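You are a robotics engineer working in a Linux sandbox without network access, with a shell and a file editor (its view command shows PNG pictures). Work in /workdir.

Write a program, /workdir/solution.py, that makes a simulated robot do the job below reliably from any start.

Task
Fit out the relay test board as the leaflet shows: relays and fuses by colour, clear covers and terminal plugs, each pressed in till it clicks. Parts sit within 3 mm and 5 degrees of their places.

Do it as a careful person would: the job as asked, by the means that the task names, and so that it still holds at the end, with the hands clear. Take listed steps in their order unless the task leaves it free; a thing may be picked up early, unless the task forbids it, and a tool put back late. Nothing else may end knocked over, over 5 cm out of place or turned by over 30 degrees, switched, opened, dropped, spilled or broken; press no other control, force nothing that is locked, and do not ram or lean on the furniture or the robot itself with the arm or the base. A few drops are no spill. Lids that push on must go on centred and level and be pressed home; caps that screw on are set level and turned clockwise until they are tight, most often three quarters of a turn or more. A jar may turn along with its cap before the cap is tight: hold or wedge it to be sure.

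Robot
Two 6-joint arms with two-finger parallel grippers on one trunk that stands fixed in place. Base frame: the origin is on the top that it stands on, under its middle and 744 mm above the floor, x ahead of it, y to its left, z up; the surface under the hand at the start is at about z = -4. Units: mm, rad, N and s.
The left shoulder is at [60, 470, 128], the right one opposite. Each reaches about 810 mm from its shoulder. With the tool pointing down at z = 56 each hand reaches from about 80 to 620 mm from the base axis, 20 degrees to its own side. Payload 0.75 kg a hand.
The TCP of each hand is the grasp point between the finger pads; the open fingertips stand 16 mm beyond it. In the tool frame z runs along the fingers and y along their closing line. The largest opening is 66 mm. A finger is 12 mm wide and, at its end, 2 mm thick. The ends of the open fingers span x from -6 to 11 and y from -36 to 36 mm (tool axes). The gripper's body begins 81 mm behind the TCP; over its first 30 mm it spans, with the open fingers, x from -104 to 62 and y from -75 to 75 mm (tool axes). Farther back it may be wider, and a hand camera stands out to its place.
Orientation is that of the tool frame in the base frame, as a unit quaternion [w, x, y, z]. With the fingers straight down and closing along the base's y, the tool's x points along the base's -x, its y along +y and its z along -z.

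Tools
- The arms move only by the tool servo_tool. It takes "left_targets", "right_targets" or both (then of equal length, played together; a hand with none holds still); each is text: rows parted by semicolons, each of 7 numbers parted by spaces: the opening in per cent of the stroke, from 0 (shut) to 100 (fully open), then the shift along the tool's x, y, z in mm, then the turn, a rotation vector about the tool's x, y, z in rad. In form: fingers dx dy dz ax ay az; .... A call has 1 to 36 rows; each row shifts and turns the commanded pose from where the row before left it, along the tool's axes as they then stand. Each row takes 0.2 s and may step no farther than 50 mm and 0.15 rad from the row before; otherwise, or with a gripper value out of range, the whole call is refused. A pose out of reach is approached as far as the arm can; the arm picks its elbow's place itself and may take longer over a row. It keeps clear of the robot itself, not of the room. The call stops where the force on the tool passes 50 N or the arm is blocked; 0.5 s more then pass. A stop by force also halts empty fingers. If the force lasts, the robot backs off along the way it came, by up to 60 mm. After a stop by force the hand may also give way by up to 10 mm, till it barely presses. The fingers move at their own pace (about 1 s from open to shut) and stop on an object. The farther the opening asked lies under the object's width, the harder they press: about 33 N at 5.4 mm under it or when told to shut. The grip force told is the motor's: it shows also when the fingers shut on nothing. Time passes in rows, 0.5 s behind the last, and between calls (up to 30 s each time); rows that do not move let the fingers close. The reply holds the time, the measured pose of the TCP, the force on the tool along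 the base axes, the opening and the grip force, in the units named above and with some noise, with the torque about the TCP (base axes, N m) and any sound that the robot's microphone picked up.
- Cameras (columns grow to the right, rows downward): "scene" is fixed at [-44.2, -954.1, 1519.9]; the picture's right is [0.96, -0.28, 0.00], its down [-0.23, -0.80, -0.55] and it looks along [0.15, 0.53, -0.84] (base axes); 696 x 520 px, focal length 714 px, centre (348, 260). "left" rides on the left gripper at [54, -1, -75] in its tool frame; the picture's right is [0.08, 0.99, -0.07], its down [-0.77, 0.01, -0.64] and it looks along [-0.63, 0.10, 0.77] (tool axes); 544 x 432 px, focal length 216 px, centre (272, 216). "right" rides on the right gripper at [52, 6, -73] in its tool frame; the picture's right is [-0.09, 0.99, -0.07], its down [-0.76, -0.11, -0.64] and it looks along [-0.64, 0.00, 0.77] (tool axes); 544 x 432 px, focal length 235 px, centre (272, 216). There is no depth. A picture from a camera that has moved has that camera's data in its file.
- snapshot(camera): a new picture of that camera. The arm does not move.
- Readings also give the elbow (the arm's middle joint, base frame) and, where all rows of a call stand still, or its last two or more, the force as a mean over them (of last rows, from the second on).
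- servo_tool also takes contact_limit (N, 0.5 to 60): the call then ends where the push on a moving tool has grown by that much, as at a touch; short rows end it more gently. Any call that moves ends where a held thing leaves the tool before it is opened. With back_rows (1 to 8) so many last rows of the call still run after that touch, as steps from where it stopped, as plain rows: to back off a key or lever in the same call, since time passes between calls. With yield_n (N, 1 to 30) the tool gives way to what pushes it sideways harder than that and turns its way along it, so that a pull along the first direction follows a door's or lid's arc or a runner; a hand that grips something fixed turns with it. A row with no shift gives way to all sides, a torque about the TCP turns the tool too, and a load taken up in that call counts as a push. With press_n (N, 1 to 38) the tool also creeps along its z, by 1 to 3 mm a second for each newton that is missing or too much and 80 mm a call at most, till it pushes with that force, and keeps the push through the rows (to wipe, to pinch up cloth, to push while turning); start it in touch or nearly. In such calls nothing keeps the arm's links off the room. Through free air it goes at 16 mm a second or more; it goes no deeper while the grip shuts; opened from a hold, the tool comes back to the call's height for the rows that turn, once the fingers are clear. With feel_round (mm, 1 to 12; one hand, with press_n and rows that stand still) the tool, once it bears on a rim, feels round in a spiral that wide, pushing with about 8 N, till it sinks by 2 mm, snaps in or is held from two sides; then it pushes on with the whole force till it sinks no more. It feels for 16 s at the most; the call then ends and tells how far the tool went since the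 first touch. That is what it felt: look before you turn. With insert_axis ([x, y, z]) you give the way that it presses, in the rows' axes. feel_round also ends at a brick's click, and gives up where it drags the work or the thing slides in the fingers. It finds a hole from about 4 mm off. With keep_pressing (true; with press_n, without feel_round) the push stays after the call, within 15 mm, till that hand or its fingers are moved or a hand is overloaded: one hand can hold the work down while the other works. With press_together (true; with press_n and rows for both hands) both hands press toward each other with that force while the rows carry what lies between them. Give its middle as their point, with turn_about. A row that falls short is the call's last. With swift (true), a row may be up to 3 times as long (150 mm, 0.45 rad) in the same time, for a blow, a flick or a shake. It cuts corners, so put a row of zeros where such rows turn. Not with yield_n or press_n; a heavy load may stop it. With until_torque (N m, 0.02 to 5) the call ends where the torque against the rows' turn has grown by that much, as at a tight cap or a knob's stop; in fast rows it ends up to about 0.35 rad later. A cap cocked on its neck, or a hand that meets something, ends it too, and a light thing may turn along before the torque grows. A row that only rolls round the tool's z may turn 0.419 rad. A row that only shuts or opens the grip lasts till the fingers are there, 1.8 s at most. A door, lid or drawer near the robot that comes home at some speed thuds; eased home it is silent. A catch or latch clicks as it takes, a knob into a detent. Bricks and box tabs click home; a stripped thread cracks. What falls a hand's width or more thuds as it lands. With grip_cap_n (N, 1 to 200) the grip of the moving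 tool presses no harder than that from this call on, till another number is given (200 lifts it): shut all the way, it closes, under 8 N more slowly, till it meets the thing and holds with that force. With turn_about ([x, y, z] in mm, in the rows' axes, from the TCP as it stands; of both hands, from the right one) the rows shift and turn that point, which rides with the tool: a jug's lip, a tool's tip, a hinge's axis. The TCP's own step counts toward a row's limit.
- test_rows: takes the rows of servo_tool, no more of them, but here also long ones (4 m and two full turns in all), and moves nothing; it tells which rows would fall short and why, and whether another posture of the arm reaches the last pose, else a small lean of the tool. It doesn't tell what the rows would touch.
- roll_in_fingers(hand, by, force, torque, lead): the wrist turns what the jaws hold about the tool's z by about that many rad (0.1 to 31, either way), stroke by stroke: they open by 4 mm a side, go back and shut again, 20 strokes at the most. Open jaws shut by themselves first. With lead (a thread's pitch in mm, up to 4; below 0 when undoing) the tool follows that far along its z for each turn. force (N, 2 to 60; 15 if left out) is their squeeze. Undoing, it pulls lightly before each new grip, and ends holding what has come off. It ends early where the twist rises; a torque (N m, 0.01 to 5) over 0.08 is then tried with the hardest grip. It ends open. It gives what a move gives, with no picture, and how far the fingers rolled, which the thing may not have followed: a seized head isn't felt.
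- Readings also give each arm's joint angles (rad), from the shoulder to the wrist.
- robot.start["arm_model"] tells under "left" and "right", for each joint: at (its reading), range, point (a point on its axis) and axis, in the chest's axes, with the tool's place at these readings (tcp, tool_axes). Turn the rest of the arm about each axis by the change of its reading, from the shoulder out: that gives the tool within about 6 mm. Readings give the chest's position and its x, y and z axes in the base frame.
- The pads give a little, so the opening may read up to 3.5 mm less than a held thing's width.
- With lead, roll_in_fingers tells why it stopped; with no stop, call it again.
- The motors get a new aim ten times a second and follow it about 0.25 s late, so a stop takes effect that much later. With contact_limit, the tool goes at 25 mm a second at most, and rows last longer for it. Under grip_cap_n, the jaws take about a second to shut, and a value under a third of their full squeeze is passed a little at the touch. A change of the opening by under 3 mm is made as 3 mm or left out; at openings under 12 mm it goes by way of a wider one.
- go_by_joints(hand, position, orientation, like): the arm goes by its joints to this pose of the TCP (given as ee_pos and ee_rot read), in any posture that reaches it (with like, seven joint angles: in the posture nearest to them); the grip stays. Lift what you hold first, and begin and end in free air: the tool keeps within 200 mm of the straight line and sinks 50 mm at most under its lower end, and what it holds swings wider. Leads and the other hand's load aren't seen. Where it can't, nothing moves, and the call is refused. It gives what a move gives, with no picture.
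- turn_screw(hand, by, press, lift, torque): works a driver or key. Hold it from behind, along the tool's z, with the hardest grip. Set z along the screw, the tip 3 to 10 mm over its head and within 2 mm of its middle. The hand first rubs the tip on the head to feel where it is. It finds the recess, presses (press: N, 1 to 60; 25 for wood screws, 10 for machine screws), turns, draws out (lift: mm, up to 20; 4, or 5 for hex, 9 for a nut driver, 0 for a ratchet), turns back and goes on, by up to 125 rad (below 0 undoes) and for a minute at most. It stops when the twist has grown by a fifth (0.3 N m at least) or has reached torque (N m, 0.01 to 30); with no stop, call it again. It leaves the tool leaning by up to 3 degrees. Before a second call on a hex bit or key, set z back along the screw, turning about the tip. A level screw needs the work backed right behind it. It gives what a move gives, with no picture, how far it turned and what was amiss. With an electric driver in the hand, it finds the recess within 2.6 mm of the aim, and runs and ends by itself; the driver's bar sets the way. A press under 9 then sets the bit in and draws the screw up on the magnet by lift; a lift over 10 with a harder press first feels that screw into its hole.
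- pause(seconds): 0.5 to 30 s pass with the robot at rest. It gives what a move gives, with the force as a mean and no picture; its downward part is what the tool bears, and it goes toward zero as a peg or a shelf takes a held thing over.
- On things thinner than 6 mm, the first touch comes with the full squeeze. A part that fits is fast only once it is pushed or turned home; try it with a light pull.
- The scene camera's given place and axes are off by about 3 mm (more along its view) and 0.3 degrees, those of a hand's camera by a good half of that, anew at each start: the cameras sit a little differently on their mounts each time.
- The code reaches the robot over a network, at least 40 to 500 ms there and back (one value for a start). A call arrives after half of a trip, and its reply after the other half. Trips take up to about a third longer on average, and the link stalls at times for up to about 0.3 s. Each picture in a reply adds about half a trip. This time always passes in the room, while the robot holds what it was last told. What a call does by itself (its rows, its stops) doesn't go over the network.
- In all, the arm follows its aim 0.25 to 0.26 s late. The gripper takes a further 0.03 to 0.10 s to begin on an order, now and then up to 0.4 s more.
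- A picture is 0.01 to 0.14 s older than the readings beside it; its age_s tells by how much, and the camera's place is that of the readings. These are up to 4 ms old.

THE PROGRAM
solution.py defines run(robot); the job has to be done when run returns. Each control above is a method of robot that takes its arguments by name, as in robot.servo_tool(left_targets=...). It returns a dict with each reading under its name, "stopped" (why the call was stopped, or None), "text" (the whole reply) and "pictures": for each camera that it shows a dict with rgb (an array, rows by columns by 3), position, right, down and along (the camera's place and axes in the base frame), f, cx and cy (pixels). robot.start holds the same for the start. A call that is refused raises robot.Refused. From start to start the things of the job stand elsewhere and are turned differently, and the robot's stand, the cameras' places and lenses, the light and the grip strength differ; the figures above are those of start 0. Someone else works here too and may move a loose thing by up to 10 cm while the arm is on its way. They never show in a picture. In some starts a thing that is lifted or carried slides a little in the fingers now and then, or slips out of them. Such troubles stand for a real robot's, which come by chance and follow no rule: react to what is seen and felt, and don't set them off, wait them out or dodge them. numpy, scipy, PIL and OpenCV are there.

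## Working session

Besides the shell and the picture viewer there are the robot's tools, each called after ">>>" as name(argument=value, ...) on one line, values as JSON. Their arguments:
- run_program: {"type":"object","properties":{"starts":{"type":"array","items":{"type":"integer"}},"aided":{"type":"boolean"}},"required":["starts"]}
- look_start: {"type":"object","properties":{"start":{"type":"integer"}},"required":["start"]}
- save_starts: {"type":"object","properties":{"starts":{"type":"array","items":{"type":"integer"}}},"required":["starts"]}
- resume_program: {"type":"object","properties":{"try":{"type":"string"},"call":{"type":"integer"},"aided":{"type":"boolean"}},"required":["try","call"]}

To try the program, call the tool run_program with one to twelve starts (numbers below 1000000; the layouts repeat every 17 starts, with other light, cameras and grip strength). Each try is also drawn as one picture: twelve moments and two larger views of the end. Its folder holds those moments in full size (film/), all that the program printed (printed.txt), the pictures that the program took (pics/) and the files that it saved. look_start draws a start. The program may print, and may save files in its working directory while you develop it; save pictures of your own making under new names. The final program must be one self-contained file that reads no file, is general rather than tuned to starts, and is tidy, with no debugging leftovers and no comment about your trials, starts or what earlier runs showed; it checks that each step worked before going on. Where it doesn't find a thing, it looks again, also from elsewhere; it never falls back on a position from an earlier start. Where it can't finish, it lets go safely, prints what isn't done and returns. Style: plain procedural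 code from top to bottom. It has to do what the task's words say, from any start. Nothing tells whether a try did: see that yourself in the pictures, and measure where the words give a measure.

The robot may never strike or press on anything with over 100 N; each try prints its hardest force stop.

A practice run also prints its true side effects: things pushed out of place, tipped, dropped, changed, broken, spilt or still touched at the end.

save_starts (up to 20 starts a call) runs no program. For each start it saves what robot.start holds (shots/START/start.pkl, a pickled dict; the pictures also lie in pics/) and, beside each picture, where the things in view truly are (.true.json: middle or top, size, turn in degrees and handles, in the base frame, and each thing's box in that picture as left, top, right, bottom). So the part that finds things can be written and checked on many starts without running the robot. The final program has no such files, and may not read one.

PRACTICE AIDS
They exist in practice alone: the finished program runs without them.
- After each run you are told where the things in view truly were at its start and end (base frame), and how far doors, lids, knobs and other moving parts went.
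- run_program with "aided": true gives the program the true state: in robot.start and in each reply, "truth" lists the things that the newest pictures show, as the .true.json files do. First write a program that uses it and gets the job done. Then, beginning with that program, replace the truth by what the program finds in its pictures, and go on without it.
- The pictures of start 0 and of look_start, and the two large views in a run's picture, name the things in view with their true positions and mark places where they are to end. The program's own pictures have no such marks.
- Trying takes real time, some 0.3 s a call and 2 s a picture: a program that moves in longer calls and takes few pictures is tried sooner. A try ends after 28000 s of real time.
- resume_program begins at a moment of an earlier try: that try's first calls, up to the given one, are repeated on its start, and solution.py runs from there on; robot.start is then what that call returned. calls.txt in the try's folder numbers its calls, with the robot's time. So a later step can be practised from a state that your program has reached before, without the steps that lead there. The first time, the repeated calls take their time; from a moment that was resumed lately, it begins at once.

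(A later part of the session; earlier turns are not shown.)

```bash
    return np.linalg.norm((middle_of(one) - middle_of(other))[:2])


def note_parts(job, sighted):
    """Puts freshly sighted parts on the list, the best sighting of each, in place of what stood there."""
    fresh = []
    for part in sorted(sighted, key=lambda part: -part["score"]):
        twins = [other for other in fresh if apart(part, other) < 22]
        if twins:
            twins[0]["seen"] += 1
        else:
            fresh.append(part)
    job["parts"] = fresh + [old for old in job["parts"] if all(apart(old, part) > 22 for part in fresh)]
    return fresh


def forget(job, part):
    job["parts"] = [other for other in job["parts"] if other is not part]


def face_front(view, part):
    """Turns a plug's pose round if the side towards the camera doesn't show the wire holes as it should."""
    side = unit(carry(inverse(part["pose"]), view["pose"][:3, 3]) - (0, 0, 15))[0]
    spots = [[(8.3 * np.sign(side), y, z) for y in (-7.8, 0, 7.8) for z in levels] for levels in ((14, 16.5), (21, 23))]
    at = project(view, carry(part["pose"], np.array(spots) * part["shape"]["size"]))
    holes, plain = np.median(tone(sample(view["rgb"], at))[..., 1], 1)
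    debug("holes", side, holes, plain)
    if abs(side) > 0.33 and (holes > 0.68 * plain) != (side < 0):
        part["pose"] = part["pose"] @ about("z", 180)


'''+s[b:]
open('src/f_parts.py','w').write(s)
s=open('src/e_board.py').read()
s=s.replace('''    fits = [dict(fit(view, shape, pose, firmness, others, reaches=(7, 4, 3)), match=match) for pose, match in slid[:keep]]
    return max(fits, key=lambda found: found["quality"] + found["match"])
''','''    fits = []
    for pose, match in slid[:keep]:
        found = fit(view, shape, pose, firmness, others, reaches=(7, 4, 3))
        fits.append(dict(found, shape=shape, score=found["quality"] + match))
    return max(fits, key=lambda found: found["score"])
''')
s=s.replace('''    debug("calibrate", x[:5], np.degrees(x[5:17]), np.degrees(x[17:]), np.abs(misses(x)[26:]).max())
''','''    debug("calibrate", x[:5], np.degrees(x[5:11]), np.degrees(x[17:23]), np.abs(misses(x)[26:]).max())
''')
s=s.replace('''    arm["sightings"].append((view["joints"], frame(seen[:3, 3] / job["size"], seen), weight))
''','''    arm["sightings"].append((view["joints"], frame(seen[:3, 3] / job["size"], seen), weight))
    job.setdefault("board", found["pose"])
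    calibrate(job)
''')
open('src/e_board.py','w').write(s)
E
cat > src/g_plan.py <<'E'
# ---------------------------------------------------------------- keeping clear of things

CELL = 2.0
CORNER = np.array([-77.5, -647.5])
SWAY = np.vstack([circle(0, 0, radius, 8) for radius in (0, 1.5, 3.5, 6)])
HEADROOM = 62


def survey_clutter(job, views):
    """Maps how tall things may stand: space is free wherever some view sees the bare bench through it."""
    levels = job["floor"] + np.arange(0, 240, 10)
    free, seen = np.zeros((len(levels), *CELLS.shape[:2]), bool), np.zeros(CELLS.shape[:2], bool)
    for view in views:
        paint_maps(view)
        bare = np.uint8(~grown(view["hidden"] | ~bare_bench(view), 1))
        seen |= from_above(view, np.uint8(~view["hidden"]), job["floor"]) > 0
        free |= np.array([from_above(view, bare, z) > 0 for z in levels])
    heights = np.float32(10 * np.cumprod(~free, 0).sum(0) * seen)
    job["bare"] = ~grown(~free[0] | on_board(job, CELLS), 8)
    places = [project(PLAN, middle_of(part)).astype(int) for part in job["parts"] if part["seen"] > 1 or part["score"] > 1]
    for one in places:
        for other in places:
            if np.linalg.norm(one - other) < 27:
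                cv2.line(heights, one, other, 0, 23)
    own_foot = (CELLS[..., 0] < 185) & (np.abs(CELLS[..., 1]) > 340)
    heights[grown(on_board(job, CELLS), 3) | own_foot] = 0
    heights = cv2.dilate(cv2.erode(heights, np.ones((3, 3))), cv2.getStructuringElement(cv2.MORPH_ELLIPSE, (9, 9)))
    job["clutter"] = job["floor"] - 7 + 1.05 * cv2.resize(heights[::-1], None, fx=5 / CELL, fy=5 / CELL)


def relief(job, without=None):
    """The height of everything on the bench but one part."""
    things = fixtures(job) + [(part["shape"], part["pose"]) for part in job["parts"] if part is not without]
    tops = []
    for shape, pose in things:
        corners = carry(pose, shape["corners"])
        upward = np.flatnonzero(shape["normals"] @ pose[2, :3] > 0.2)
        tops += [corners[shape["first"][face]:][:shape["counts"][face]] for face in upward]
    heights = np.full_like(job["clutter"], -99)
    for top in sorted(tops, key=lambda top: top[:, 2].max()):
        outline = np.round(((top[:, :2] - CORNER) / CELL - 0.5) * 8).astype(np.int32)
        cv2.fillConvexPoly(heights, outline, float(top[:, 2].max()), shift=3)
    return np.maximum(heights, job["clutter"])


def outline_of(faces, spacing):
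    """Points along all edges of a shape."""
    lines = [np.linspace(a, b, int(np.linalg.norm(a - b) / spacing) + 2)
             for face, _ in faces for a, b in zip(face, np.roll(face, 1, 0))]
    return np.unique(np.vstack(lines).round(1), axis=0)


@lru_cache
def hand_outline(width):
    """The fingers, the rail, the camera, the bracket opposite it and the wrist."""
    body = [(-28, 28, 76, -108, -80), (30, 68, 15, -98, -66), (-106, -30, 24, -150, -106), (-38, 38, 38, -230, -108)]
    faces = knuckle_faces(width) + [face for measures in body for face in box(*measures, "finger")]
    return np.vstack([outline_of(blade_faces(width), 5), outline_of(faces, 14)])


def risk(heights, arm, joints, width, load=np.zeros((0, 3))):
    """How close the arm, its hand and what it holds come to things: 0 when clear, over 40 when they touch."""
    tool, _, places = forward(arm, joints + arm["error"][:6])
    links = np.vstack([np.linspace(places[1], places[2], 14), np.linspace(places[2], places[4], 14)])
    links = (links[:, None] + [(0, 0, -35), (22, 22, -30), (22, -22, -30), (-22, 22, -30), (-22, -22, -30)]).reshape(-1, 3)
    points = np.vstack([carry(true_pose(arm, joints, arm["error"]), np.vstack([hand_outline(round(width)), load])), links])
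    points = points[points[:, 2] < 260]
    cells = ((points[:, :2] + SWAY[:, None] - CORNER) / CELL).astype(int).clip(0, np.array(heights.shape[::-1]) - 1)
    depth = np.clip((heights[cells[..., 1], cells[..., 0]] - points[:, 2]) / 4, 0, 1)
    return depth.max(1, initial=0).reshape(4, 8).max(1) @ (30, 10, 4, 1) + 0.5 * depth.sum(1).mean()


def travel(job, arm, goal, load=np.zeros((0, 3))):
    """Swings the arm to a pose, raised on the way by as much as it takes to stay clear."""
    target = posture(arm, goal, 0.02)
    if target is None:
        return False
    for other in job["arms"].values():
        if other is not arm and not other.get("parked", True):
            park(job, other)
    arm["parked"] = False
    heights, ways = relief(job), []
    for lift in (0, 0.06, 0.13, 0.25, 0.4, 0.6):
        stops = [joints - (0, lift * (forward(arm, joints)[0][2, 3] < 250), 0, 0, 0, 0) for joints in (arm["joints"], target)]
        stops = [arm["joints"], *stops, target] if lift else stops
        path = [joints for a, b in zip(stops, stops[1:]) for joints in swing(arm, a, b)]
        danger = sum(risk(heights + 8, arm, joints, max(arm["width"], arm["opening"]), load) for joints in path[2:-2])
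        ways.append((danger + 20 * lift, path))
        if danger < 1:
            break
    debug("travel", arm["side"], goal[:3, 3], [round(way[0]) for way in ways])
    return send(arm, led(arm, min(ways, key=lambda way: way[0])[1]), free=True)


def tool_at(place, yaw=0, pitch=0):
    return frame(place) @ about("z", yaw) @ about("y", pitch) @ DOWN


def park(job, arm):
    travel(job, arm, tool_at((200, 380 * arm["sign"], 275)))
    arm["parked"] = True


def viewpoint(job, arm, target, distance, yaws, pitch):
    """A clear pose from which the hand's camera sees a point beside the fingers."""
    heights, poses = relief(job), []
    across = np.cross(unit((target - arm["points"][0]) * (1, 1, 0)), (0, 0, 1))
    for farther, lean, yaw in product((0, 40, 90, 150), (0, 12, 24, 36), yaws):
        sight = carry(arm["eye"], (distance + farther) * unit(np.array([0, -0.42, 1])))
        pose = frame(target, rotation(across * np.radians(lean))) @ tool_at((0, 0, 0), yaw, pitch) @ frame(-sight)
        cost = farther / 10 + lean / 8
        joints = posture(arm, pose) if all(cost < other for other, _ in poses) else None
        if joints is not None:
            poses.append((cost + risk(heights + 10, arm, joints, STROKE) + 0.2 * abs(joints[5] - arm["joints"][5]), pose))
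    return min(poses, key=lambda choice: choice[0], default=(0, None))[1]


def look_at(job, arm, target, distance, yaws=(0, 90, -90), pitch=-10):
    pose = viewpoint(job, arm, target, distance, yaws, pitch)
    arm["opening"] = STROKE
    return look(arm) if pose is not None and travel(job, arm, pose) else None


# ---------------------------------------------------------------- choosing a grasp

PITCHES = (0, 12, -12, 22, -22, 32, -32, 45, -45, 90, -90, 135, -135, 180)


def hold_of(part, grasp):
    """The tool's pose in the part's frame, and the width that the fingers must clear."""
    yaw, pitch = grasp
    x, z, width = np.array(KINDS[part["kind"]]["grips"][yaw // 90 % 2]) * part["shape"]["size"]
    return tool_at((x, 0, z), yaw, pitch) @ frame(-TIP), width


def grasps_at(job, part, pose):
    """For each arm and grasp that can hold the part at this pose: its cost and the opening to use."""
    heights, choices = relief(job, part), {}
    for arm, grasp in product(job["arms"].values(), product((0, 90, 180, 270), PITCHES)):
        hold, width = hold_of(part, grasp)
        lean = tilt(pose @ hold @ DOWN)
        joints = posture(arm, pose @ hold) if lean < 56 else None
        if joints is not None and posture(arm, up(HEADROOM) @ pose @ hold, 0.04) is not None:
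            cost = (lean / 20) ** 2 + (0, 1.5, 0.7, 1.5)[grasp[0] // 90] + 60 * max(0.8 - joints[2], 0) ** 2
            choices[arm["side"], grasp] = min((cost + extra + risk(heights, arm, joints, width + spare), width + spare)
                                              for spare, extra in ((13, 0), (9, 1), (6, 4)))
    return choices


def cheapest(here, there):
    """The cost of the best grasp that works at both places, and that grasp."""
    return min(((here[key][0] + there[key][0], key) for key in here if key in there), default=(np.inf, None))


def resting_places(job, part):
    """Poses in which the part could be put down, to be taken afresh."""
    free = [*job["vacated"], *(CELLS[::6, ::6][job["bare"][::6, ::6]] + (0, 0, job["floor"] - 4))]
    others = [middle_of(other) for other in job["parts"] if other is not part]
    spots = []
    for spot in sorted(free, key=lambda spot: np.linalg.norm(spot - (middle_of(part) + job["board"][:3, 3]) / 2)):
        if len(spots) < 4 and 90 < spot[0] < 440 and all(np.linalg.norm((spot - other)[:2]) > 50 for other in others):
            if all(np.linalg.norm(spot - other) > 100 for other in spots):
                spots.append(spot)
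    rests = [rest for rest in rests_of(part["shape"]) if tilt(rest) < tilt(part["pose"]) - 45
             or rest[2, :3] @ part["pose"][2, :3] > 0.7]
    return [frame(spot) @ about("z", yaw) @ rest for rest in rests for spot in spots for yaw in range(0, 360, 45)]


def plan_move(job, part, seat, here):
    """Where to take a part next: straight to its seat, or else to a place from which that works better."""
    there = grasps_at(job, part, job["board"] @ seat["place"])
    if KINDS[part["kind"]]["period"] == 180:
        ends = [(seat["place"], there), (seat["place"] @ about("z", 180),
                                         {(side, ((yaw + 180) % 360, pitch)): value for (side, (yaw, pitch)), value in there.items()})]
    else:
        ends = [(seat["place"], there)]
    moves = [(*cheapest(here, there), there, place, None) for place, there in ends]
    for pose in resting_places(job, part):
        if min(move[0] for move in moves) < 45:
            break
        between = grasps_at(job, part, pose)
        cost, key = cheapest(here, between)
        onward = min(150 + tilt(pose), *(cheapest(between, there)[0] for _, there in ends))
        moves.append((cost + 20 + onward, key, between, None, pose))
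    cost, key, there, place, rest = min(moves, key=lambda move: move[0])
    if key is None:
        return None
    debug("plan", cost, key, here[key], there[key], "seat" if rest is None else rest[:3, 3], len(moves))
    return {"arm": job["arms"][key[0]], "grasp": key[1], "take": here[key][1], "leave": there[key][1],
            "place": place, "rest": rest, "cost": cost}


E
cat > src/h_work.py <<'E'
# ---------------------------------------------------------------- taking a part

def nearer_arm(job, point):
    return job["arms"]["left" if point[1] > 0 else "right"]


def inspect(job, part):
    """Takes a close look at a part and its neighbours; gives the part as it stands now, if it is still there."""
    point = middle_of(part)
    toppled = tilt(part["pose"]) > 12 or on_board(job, point)
    view = look_at(job, nearer_arm(job, point), point, 175, heading(part["pose"]) + np.array([0, 180]), -16)
    forget(job, part)
    if view is None:
        return None
    for fresh in note_parts(job, spot_parts(job, view, point, 85, toppled)):
        if apart(fresh, part) < 22 and (fresh["kind"], fresh["colour"]) == (part["kind"], part["colour"]):
            if part["kind"] == "plug":
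                face_front(view, fresh)
            return fresh
    return None


def look_for(job, seat, places):
    """Looks at one place after another till a part for this seat shows that wasn't known."""
    known = parts_for(job, seat)
    for number, place in enumerate(places):
        point = np.r_[place[:2], job["floor"] + 20]
        view = look_at(job, nearer_arm(job, point), point, 240, ((0,), (90, -90))[number % 2])
        if view is not None:
            note_parts(job, spot_parts(job, view, point, 160, toppled=True))
            if any(all(apart(part, other) > 22 for other in known) for part in parts_for(job, seat)):
                return


def parts_for(job, seat):
    return [part for part in job["parts"] if part["shape"] is seat["shape"]]


def holding(arm):
    return arm["opening"] == 0 and arm["width"] > 3


def see_held(view, arm, part, others=()):
    """Measures how the part sits in the fingers."""
    view = window(view, carry(arm["pose"], TIP), 50)
    firmness = spread((3, 0.5, 3), (1, 5, 4 if part["kind"] == "relay" else 1.5), arm["pose"])
    prior = arm["pose"] @ part["gripped"]
    found = fit(view, part["shape"], prior, firmness, others, arm["pose"] @ part["held"])
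    if found["quality"] < 0.8 * part["clarity"]:
        slips = [frame(TIP + (x, 0, z)) @ about("y", pitch) @ frame(-TIP)
                 for x, z, pitch in product((0, -4, 4), (0, -4, 4, 8), (0, -12, 12))]
        fits = [fit(view, part["shape"], pose, firmness, others) for pose in arm["pose"] @ np.array(slips) @ part["gripped"]]
        found = max(found, *fits, key=lambda result: result["quality"])
    part["pose"], part["clarity"] = found["pose"], found["quality"]
    part["held"] = inverse(arm["pose"]) @ part["pose"]


def take(job, part, move):
    """Grips the part and lifts it; false if it isn't in the fingers afterwards."""
    arm, (hold, width) = move["arm"], hold_of(part, move["grasp"])
    above = carry(part["pose"], part["shape"]["corners"])[:, 2].max() - carry(part["pose"] @ hold, TIP)[2] + 9
    arm["opening"] = min(width + 22, STROKE)
    if not travel(job, arm, up(HEADROOM) @ part["pose"] @ hold):
        return False
    arm["opening"] = move["take"]
    for height in (above, above, above, 0, 0, 0):
        miss = gap(arm["pose"], up(height) @ part["pose"] @ hold)
        if np.linalg.norm(miss[:3] * (1, 1, 0.3 if height else 1)) > (3.5 if height else 1.8):
            if not glide(arm, up(height) @ part["pose"] @ hold, 8, free=height > 0):
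                return False
            view = window(look(arm), middle_of(part), 55)
            found = search(view, part["shape"], [part["pose"]], 15 if height else 3, spread((4, 4, 2), (2, 2, 4)))
            debug("near", height, found["quality"], found["score"], gap(part["pose"], found["pose"])[:3],
                  gap(up(height) @ found["pose"] @ hold, arm["pose"])[:3], arm["force"], TRUTH(found["pose"]))
            if found["score"] < 0.55 * KINDS[part["kind"]]["sure"]:
                return False
            if found["quality"] > 0.22:
                part["pose"] = found["pose"]
    grip(arm, 0)
    debug("grip", arm["width"], width)
    if not -6 < arm["width"] - width < 2.5:
        grip(arm, max(move["take"], arm["width"] + 6))
        return False
    forget(job, part)
    part["held"] = inverse(arm["pose"]) @ part["pose"]
    squared = gap(part["held"], inverse(hold)) * (0, 1, 0, 1, 0, part["kind"] != "relay")
    part["gripped"], part["clarity"] = nudged(part["held"], squared), 0.4
    if not glide(arm, up(HEADROOM) @ arm["pose"], 8) or not holding(arm):
        return False
    see_held(look(arm), arm, part)
    debug("held", part["clarity"], gap(inverse(hold), part["held"]) * (1, 1, 1, 57, 57, 57), TRUTH(part["pose"]))
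    return True


def let_go(arm, opening):
    relax(arm)
    grip(arm, max(opening, arm["width"] + 6))
    glide(arm, up(HEADROOM) @ arm["pose"], 8)


def put_down(job, arm, part, rest, opening):
    """Stands or lays the part on a free spot."""
    goal = rest @ inverse(part["held"])
    if travel(job, arm, up(HEADROOM) @ goal, load_of(part)) and glide(arm, up(6) @ goal):
        glide(arm, up(-2) @ goal, 3, free=False)
    if holding(arm):
        job["parts"].append(dict(part, pose=arm["pose"] @ part["held"]))
        let_go(arm, opening)
        return True
    return False


def load_of(part):
    corners = part["shape"]["corners"][::3]
    return carry(part["held"], np.vstack([corners, corners * (1, 1, 0)]))


# ---------------------------------------------------------------- fitting a part

def see_board(job, view, part):
    """Where the board shows in a view taken close to it."""
    others = fixtures(job)[1:] + [(part["shape"], part["pose"])] * (part["kind"] != "cover")
    found = fit(view, job["plate"], job["board"], spread(2, 0.7), others)
    debug("   board", found["quality"], found["support"], gap(job["board"], found["pose"]) * (1, 1, 1, 57, 57, 57))
    return found["pose"] if found["quality"] > 0.3 else job["board"]


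def gauge(job, arm, part, place):
    """Looks at the held part over its seat; gives the seat's pose and the part's offset from it."""
    view = look(arm)
    part["pose"] = arm["pose"] @ part["held"]
    board = see_board(job, view, part)
    see_held(view, arm, part, fixtures(job, board))
    offset = gap(np.eye(4), inverse(board @ place) @ part["pose"])
    debug("gauge", offset * (1, 1, 1, 57, 57, 57), "q", part["clarity"], "held", gap(part["gripped"], part["held"]) * (1, 1, 1, 57, 57, 57),
          "F", arm["force"], arm["clicked"], TRUTH(part["pose"]))
    return board @ place, offset


def lower_in(job, arm, part, place):
    """Guides the part's foot past each rim of its seat; gives its offset then, or None if it didn't go in."""
    seat, offset = gauge(job, arm, part, place)
    for rim in np.array(KINDS[part["kind"]]["rims"]) * job["size"]:
        for attempt in range(9):
            if arm["clicked"] or offset[2] < rim - 3:
                break
            if rim < 8 and offset[2] < rim + 0.5 and attempt and np.abs(offset[:2]).max() < 1.2:
                break
            astray = np.linalg.norm(offset[:2]) > 3 or np.linalg.norm(offset[3:]) > 0.07 or attempt == 5
            goal = seat @ up(rim + 3 if astray else max(rim - 5, 2)) @ inverse(part["held"])
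            glide(arm, goal, 4, free=astray)
            if not astray and offset[2] < rim + 1.5:
                wiggle(arm, 1 + 0.25 * attempt)
            if not holding(arm):
                return None
            seat, offset = gauge(job, arm, part, place)
        else:
            return None
    return offset


def insert(job, arm, part, place):
    """Carries the part to its seat and presses it in; true once it stands in the seat, clicked or not."""
    goal = job["board"] @ place @ inverse(part["held"])
    rim = KINDS[part["kind"]]["rims"][0] * job["size"]
    arm["clicked"] = False
    if not travel(job, arm, up(HEADROOM) @ job["board"] @ place @ inverse(part["planned"]), load_of(part)):
        return False
    for _ in range(3):
        if not glide(arm, up(rim + 6) @ goal, 8) or not holding(arm):
            return False
        offset = lower_in(job, arm, part, place)
        if offset is None:
            continue
        home = up(-offset[2]) @ arm["pose"]
        for newtons in (12, 24, 34, 42):
            if not arm["clicked"] and holding(arm):
                press(arm, home, newtons)
                debug("press", newtons, arm["force"], gap(home, arm["pose"])[:3], arm["clicked"], arm["width"])
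        relax(arm)
        if not holding(arm):
            return False
        seat, offset = gauge(job, arm, part, place)
        goal = seat @ inverse(part["held"])
        if arm["clicked"]:
            if np.abs(offset[:3]).max() > 1.8 or np.linalg.norm(offset[3:]) > 0.05:
                press(arm, goal, 8)
                gauge(job, arm, part, place)
            return True
    return False


def check_seat(job, arm, seat):
    """How far the part in a seat lies from its place, as the hand's camera sees it from where it is."""
    view = look(arm)
    part = dict(seat, pose=job["board"] @ seat["place"])
    board = see_board(job, view, part)
    found = fit(view, seat["shape"], board @ seat["place"], spread(2, 3), fixtures(job, board))
    offset = gap(np.eye(4), inverse(board @ seat["place"]) @ found["pose"])
    debug("check", found["quality"], offset * (1, 1, 1, 57, 57, 57), TRUTH(found["pose"]))
    return offset


def fill(job, seat):
    """Fits a part into this seat, starting afresh from what the cameras show whenever a step fails."""
    for _ in range(6):
        if not parts_for(job, seat):
            look_for(job, seat, [np.array((x, y)) for y in (250, -250, 0, 420, -420) for x in (200, 380)])
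        choices = parts_for(job, seat)
        if not choices:
            return
        there = grasps_at(job, choices[0], job["board"] @ seat["place"])
        chosen = min(choices, key=lambda part: min(cheapest(grasps_at(job, part, part["pose"]), there)[0], 99)
                     - 100 * on_board(job, middle_of(part)))
        debug("=== fill", seat["name"], TRUTH(chosen["pose"]))
        part = inspect(job, chosen)
        if part is None:
            look_for(job, seat, [middle_of(chosen)] * 2)
            continue
        move = plan_move(job, part, seat, grasps_at(job, part, part["pose"]))
        if move is None:
            continue
        arm, origin = move["arm"], part["pose"]
        part["planned"] = inverse(hold_of(part, move["grasp"])[0])
        if take(job, part, move):
            if part["kind"] in ("relay", "cover") and tilt(origin) < 10 and not on_board(job, origin[:3, 3]):
                job["vacated"].append(origin[:3, 3])
            if move["rest"] is not None:
                if put_down(job, arm, part, move["rest"], move["leave"]):
                    continue
            elif insert(job, arm, part, move["place"]):
                let_go(arm, move["leave"])
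                grip(arm, STROKE)
                check_seat(job, arm, seat)
                seat["done"] = True
                return
        where = arm["pose"][:3, 3]
        if holding(arm):
            glide(arm, up(45) @ arm["pose"], 8)
            if put_down(job, arm, part, origin, move["take"]):
                continue
        glide(arm, up(45) @ arm["pose"], 8)
        forget(job, part)
        look_for(job, seat, [where] * 2)


E
cat > src/i_run.py <<'E'
# ---------------------------------------------------------------- the job

SURVEY = ((180, 290, 0, 15), (410, 340, 0, 15), (400, 200, -90, -15), (230, 110, -70, -10),
          (270, 130, 75, -10), (300, 280, 0, 15))
STEPS = (("relay", "blue"), ("relay", "yellow"), ("cover", "clear"), ("fuse", "blue"), ("fuse", "red"), ("plug", "green"))


def survey(job):
    """Looks over the bench from high up with both hands; gives the views, or None if no board shows."""
    views = []
    for arm in job["arms"].values():
        mount_camera(arm)
    for arm in sorted(job["arms"].values(), key=lambda arm: -abs(arm["pose"][1, 3])):
        park(job, arm)
    for arm in job["arms"].values():
        for x, y, yaw, pitch in SURVEY:
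            travel(job, arm, tool_at((x, y * arm["sign"], 255), yaw * arm["sign"], pitch))
            views.append((arm, look(arm)))
    for arm, view in views[2:4] + views[8:10] + views:
        if len(arm["sightings"]) < 2 and "searched" not in view:
            view["searched"] = True
            view = located(arm, view)
            found = spot_board(view, mesh(board_faces(), job["size"]))
            debug("spot", found["quality"], found["support"])
            if found["quality"] > 0.4 and found["support"] > 60:
                note_sighting(job, arm, view, found)
    return views if "board" in job else None


def take_stock(job, views):
    """Finds the parts and whatever else stands on the bench in the survey's views."""
    job["floor"] = job["board"][2, 3] - 14.5 * job["size"]
    job["shapes"] = {(kind, colour): mesh(facts["faces"](colour), job["size"])
                     for kind, facts in KINDS.items() for colour in facts["colours"]}
    job["plate"], job["parts"] = mesh(board_faces(), job["size"]), []
    views = [(arm, located(arm, view)) for arm, view in views]
    note_parts(job, [part for arm, view in views for part in spot_parts(job, view, np.array([270, 300 * arm["sign"]]), 300)])
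    survey_clutter(job, [view for _, view in views])
    debug("stock", len(job["parts"]), [(p["kind"], p["seen"], round(p["score"], 2)) for p in job["parts"]])


def study_board(job):
    """Views the board closely from several sides, to calibrate both arms and read the seats' colour labels."""
    labels = [(kind, y) for kind in ("relay", "fuse") for y in CHANNELS]
    warmth = np.zeros(len(labels))
    for arm in list(job["arms"].values())[::-1]:
        for distance, yaw, pitch in ((215, 0, -25), (170, 0, 5), (160, -75, 0), (160, 75, 10)):
            target = carry(job["board"], (0, 20 * arm["sign"], 0))
            view = look_at(job, arm, target, distance, [heading(job["board"]) + yaw * arm["sign"]], pitch)
            if view is None:
                continue
            plate = mesh(board_faces(), job["size"])
            found = search(view, plate, [job["board"]], 20, spread(8, 3))
            if found["quality"] < 0.42:
                found = spot_board(view, plate)
            debug("study", found["quality"], found["support"])
            if found["quality"] > 0.4:
                marks = mesh([face for kind, y in labels for face in label_faces(kind, y, "white")], job["size"])
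                shown = draw(view, [(marks, found["pose"]), (plate, found["pose"])] + view["fingers"], 1)[0]
                warmth += [tone(view["rgb"][shown == number])[:, 2].sum() for number in range(len(labels))]
                note_sighting(job, arm, view, found)
    debug("labels", warmth)
    return {label: KINDS[label[0]]["colours"][int(warm > 0)] for label, warm in zip(labels, warmth)}


def lay_out_seats(job, labels):
    marks = [face for (kind, y), colour in labels.items() for face in label_faces(kind, y, colour)]
    job["plate"] = mesh(board_faces() + marks, job["size"])
    for (kind, facts), (number, y) in product(KINDS.items(), enumerate(CHANNELS, 1)):
        colour = labels.get((kind, y), facts["colours"][0])
        job["seats"].append({"name": "%s %s %d" % (colour, kind, number), "kind": kind, "colour": colour, "done": False,
                             "shape": job["shapes"][kind, colour],
                             "place": frame(np.insert(facts["seat"], 1, y) * job["size"])})


def main(robot):
    job = {"arms": {side: arm_of(robot, side) for side in ("left", "right")}, "size": 1.0,
           "parts": [], "seats": [], "vacated": [], "clutter": np.full((650, 375), 150, np.float32)}
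    views = survey(job)
    if views is None:
        print("Nothing is done: the board was not found.")
        return
    take_stock(job, views)
    labels = study_board(job)
    take_stock(job, views)
    lay_out_seats(job, labels)
    SAVE(job)
    for step in STEPS:
        seats = [seat for seat in job["seats"] if (seat["kind"], seat["colour"]) == step]
        side = sum(part["pose"][1, 3] for part in job["parts"] if part["kind"] == step[0])
        for seat in sorted(seats, key=lambda seat: seat["place"][1, 3] * side):
            fill(job, seat)
    for arm in job["arms"].values():
        park(job, arm)
    missing = [seat["name"] for seat in job["seats"] if not seat["done"]]
    print("Not fitted: " + ", ".join(missing) if missing else "All parts are fitted.")
E
python - <<'E'
s=open('/workdir/src/a_geometry.py').read().replace('import re\n','import re\nfrom functools import lru_cache\nfrom itertools import product\n');open('/workdir/src/a_geometry.py','w').write(s)
s=open('/workdir/src/f_parts.py').read().replace('''    board = job["board"] if board is None else board
''','''    if "plate" not in job:
        return []
    board = job["board"] if board is None else board
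''');open('/workdir/src/f_parts.py','w').write(s)
E
cat > dev/rec.py <<'E'
import pickle, time
np.set_printoptions(suppress=True,linewidth=250,precision=2,legacy='1.25')
LOG=[];THINGS=[];T0=time.time()
class Rec:
    def __init__(s,robot): s.r=robot; s.start=robot.start; s.Refused=robot.Refused; LOG.append(('start',robot.start))
    def __getattr__(s,name):
        def call(**kw):
            r=getattr(s.r,name)(**kw); c=dict(r); c['args']=kw
            if c.get('pictures'): c['pictures']={k:dict(p,rgb=cv2.imencode('.jpg',p['rgb'],[cv2.IMWRITE_JPEG_QUALITY,97,cv2.IMWRITE_JPEG_SAMPLING_FACTOR,cv2.IMWRITE_JPEG_SAMPLING_FACTOR_444])[1].tobytes()) for k,p in c['pictures'].items()}
            if c.get('truth') and name=='snapshot': THINGS[:]=c['truth']
            LOG.append(('snap' if name=='snapshot' else name,c))
            if name!='snapshot':
                n=[l for l in r['text'].split('\n') if re.search('heard|reach|stop|left the|slip|short|block',l) and not l.startswith('truth')]
                if n or r['stopped']: debug('  !',r['stopped'],n)
            return r
        return call
def run(robot):
    try: main(Rec(robot))
    finally: debug('end',time.time()-T0,time.process_time());pickle.dump(LOG,open('log.pkl','wb'))
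def debug(*a):
    with open('debug.txt','a') as f: print(len(LOG)-1,*[np.round(x,1) if isinstance(x,np.ndarray) else round(float(x),2) if isinstance(x,(float,np.floating)) else x for x in a],file=f)
def TRUTH(pose):
    T=[t for t in THINGS if 'tray' not in t['name']]
    if not T: return ''
    p=carry(pose,(0,0,17));T.sort(key=lambda t:np.linalg.norm(t['centre']-p));t=T[0]
    return 'T:%s %s y%d t%d'%(t['name'].split()[-1][:3],' '.join('%d'%v for v in t['centre']),wrapped(t['yaw']+90),t['tilt'])
def SAVE(job):
    j=dict(job,arms={s:{k:v for k,v in a.items() if k!='robot'} for s,a in job['arms'].items()});pickle.dump(j,open('job.pkl','wb'))
E
cat > dev/build.py <<'E'
import sys,glob
F=sorted(glob.glob('/workdir/src/*.py'))
open('/workdir/solution.py','w').write(''.join(open(f).read() for f in F+['/workdir/dev/rec.py']+sys.argv[1:]))
E
python dev/build.py; python -m pyflakes solution.py 2>/dev/null | head; cat > tmp/b.py <<'E'
exec(open('/workdir/dev/pm.py').read())
ims=[];dbg=debug
for n in RUNS[int(sys.argv[1])::2]:
    job,W,T=surveyed(n);job.update(parts=[],seats=[],vacated=[]);t=time.time();debug=lambda *a:0
    take_stock(job,[(job['arms'][s],v) for s in('left','right') for v in W[s][:6]])
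    lay_out_seats(job,{**{('relay',y):c for y,c in zip(CHANNELS,('blue','yellow','yellow','blue'))},**{('fuse',y):c for y,c in zip(CHANNELS,('red','red','blue','red'))}})
    print(n,len(job['parts']),round(time.time()-t),end=' | ');t=time.time()
    ims.append(cv2.applyColorMap(np.uint8((relief(job)+12).clip(0,255)),cv2.COLORMAP_JET)[::-1][50:-50,:310])
    pickle.dump(dict(job,arms={s:{k:v for k,v in a.items() if k!='robot'} for s,a in job['arms'].items()}),open('tmp/job%d.pkl'%n,'wb'))
    for step in STEPS:
        seats=[s for s in job['seats'] if (s['kind'],s['colour'])==step];side=sum(p['pose'][1,3] for p in job['parts'] if p['kind']==step[0])
        for seat in sorted(seats,key=lambda s:s['place'][1,3]*side):
            ch=parts_for(job,seat)
            if not ch: print('NONE',end=' ');continue
            there=grasps_at(job,ch[0],job['board']@seat['place']);p=min(ch,key=lambda p:cheapest(grasps_at(job,p,p['pose']),there)[0])
            m=plan_move(job,p,seat,grasps_at(job,p,p['pose']));forget(job,p);seat['done']=True
            if step[0] in('relay','cover'): job['vacated'].append(p['pose'][:3,3])
            print('%s%s:%d/%d=%d%s'%(step[0][0],seat['name'][-1],*m['grasp'],m['cost'],'R' if m['rest'] is not None else '') if m else 'X',end=' ')
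    print(round(time.time()-t),flush=True)
sheet(ims,6,'tmp/%s.png'%'ab'[int(sys.argv[1])],labels=RUNS[int(sys.argv[1])::2])
E
export OMP_NUM_THREADS=1 OPENBLAS_NUM_THREADS=1; python tmp/b.py 0 > tmp/o0 & python tmp/b.py 1 > tmp/o1; wait; cat tmp/o0 tmp/o1
```

```text
0 18 20 | r4:90/45=12 r1:0/0=0 r3:90/22=5 r2:180/-12=2 c4:90/32=10 c3:90/-22=5 c2:0/-12=2 c1:0/0=1 f3:0/0=0 f1:0/0=0 f2:0/0=0 f4:0/0=0 p1:0/0=0 p2:0/0=0 p3:0/0=0 p4:0/0=0 23
3 17 23 | r4:0/0=0 r1:0/0=0 r3:0/0=0 r2:180/0=1 c4:0/0=0 c3:0/0=0 c2:0/0=0 c1:0/0=1 f3:0/0=0 f1:0/45=10 f2:90/22=11 f4:0/0=0 p1:0/-22=2 p2:90/-12=3 p3:0/0=0 p4:0/0=0 21
7 15 20 | r1:0/0=0 r4:0/-12=0 r2:0/0=0 r3:0/-12=0 c1:0/0=0 c2:0/0=0 c3:90/0=3 c4:0/0=0 f3:0/0=0 f4:90/22=9 f2:0/0=0 NONE p4:90/12=3 p3:0/0=0 p2:0/0=0 p1:0/0=0 20
11 16 19 | r4:90/22=5 r1:0/0=0 r3:270/-12=3 r2:0/0=0 c4:270/22=5 c3:90/22=10 c2:0/0=0 c1:0/0=0 f3:0/0=0 f1:0/0=0 f2:0/0=1 f4:0/0=0 p1:0/0=0 p2:0/0=0 p3:0/0=0 p4:0/0=0 19
13 19 28 | r4:0/-12=0 r1:0/0=0 r3:0/0=0 r2:0/0=0 c4:270/-12=3 c3:0/0=0 c2:0/0=0 c1:0/0=1 f3:0/0=0 f1:180/0=0 f2:0/-12=0 f4:180/0=0 p1:0/0=0 p2:0/0=0 p3:0/0=0 p4:0/0=0 21
15 16 16 | r1:0/0=0 r4:0/0=60 r2:0/0=0 r3:180/0=1 c1:0/0=0 c2:0/12=2 c3:90/0=3 c4:0/0=0 f3:90/-12=12 f4:270/-32=13 f2:0/0=0 f1:0/0=0 p4:270/-22=5 p3:270/-12=3 p2:0/0=0 p1:0/0=0 26
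2 16 19 | r4:0/0=0 r1:0/0=0 r3:0/0=0 r2:0/0=0 c4:0/-12=0 c3:0/0=1 c2:0/0=0 c1:0/0=0 f3:0/0=0 f1:0/-45=11 f2:0/0=0 f4:0/0=0 p1:90/-12=3 p2:0/0=0 p3:0/0=0 p4:0/0=0 22
5 15 15 | r1:0/-22=2 NONE r2:0/0=0 r3:0/0=0 c1:0/-22=3 c2:0/0=0 c3:0/12=1 c4:0/0=0 f3:0/0=0 f4:0/12=2 f2:0/0=0 f1:0/0=0 p4:0/-12=0 p3:0/0=0 p2:0/0=0 p1:0/0=0 20
8 17 25 | r4:90/22=5 NONE r3:0/-12=0 r2:0/0=0 c4:270/-22=5 c3:0/-12=1 c2:0/0=0 c1:0/0=0 f3:0/0=0 f1:0/-12=0 f2:0/0=0 f4:0/0=0 p1:0/0=0 p2:0/0=0 p3:0/0=0 p4:0/0=0 21
12 17 20 | r4:0/0=0 r1:0/0=0 r3:0/0=0 r2:0/0=0 c4:0/0=0 c3:180/0=1 c2:0/0=0 c1:0/-12=3 f3:0/0=0 f1:0/32=6 f2:0/-12=0 f4:0/0=0 p1:270/12=3 p2:0/0=0 p3:0/0=0 p4:0/0=0 20
14 16 16 | r4:0/0=0 r1:0/0=0 r3:0/-32=5 r2:0/-12=0 c4:0/-32=4 c3:270/22=5 c2:0/-12=1 c1:0/0=0 f3:0/0=0 f1:0/0=0 f2:0/0=0 f4:0/-12=0 p1:0/0=0 p2:0/0=0 p3:0/0=0 p4:180/0=1 20
16 17 24 | r4:0/-12=1 NONE r3:180/0=1 r2:180/12=2 c4:0/-22=2 c3:180/0=1 c2:0/0=0 c1:180/0=1 f3:0/0=0 f1:0/-12=0 f2:0/0=0 f4:0/0=0 p1:0/0=0 p2:0/0=0 p3:0/0=0 p4:0/0=0 21
```

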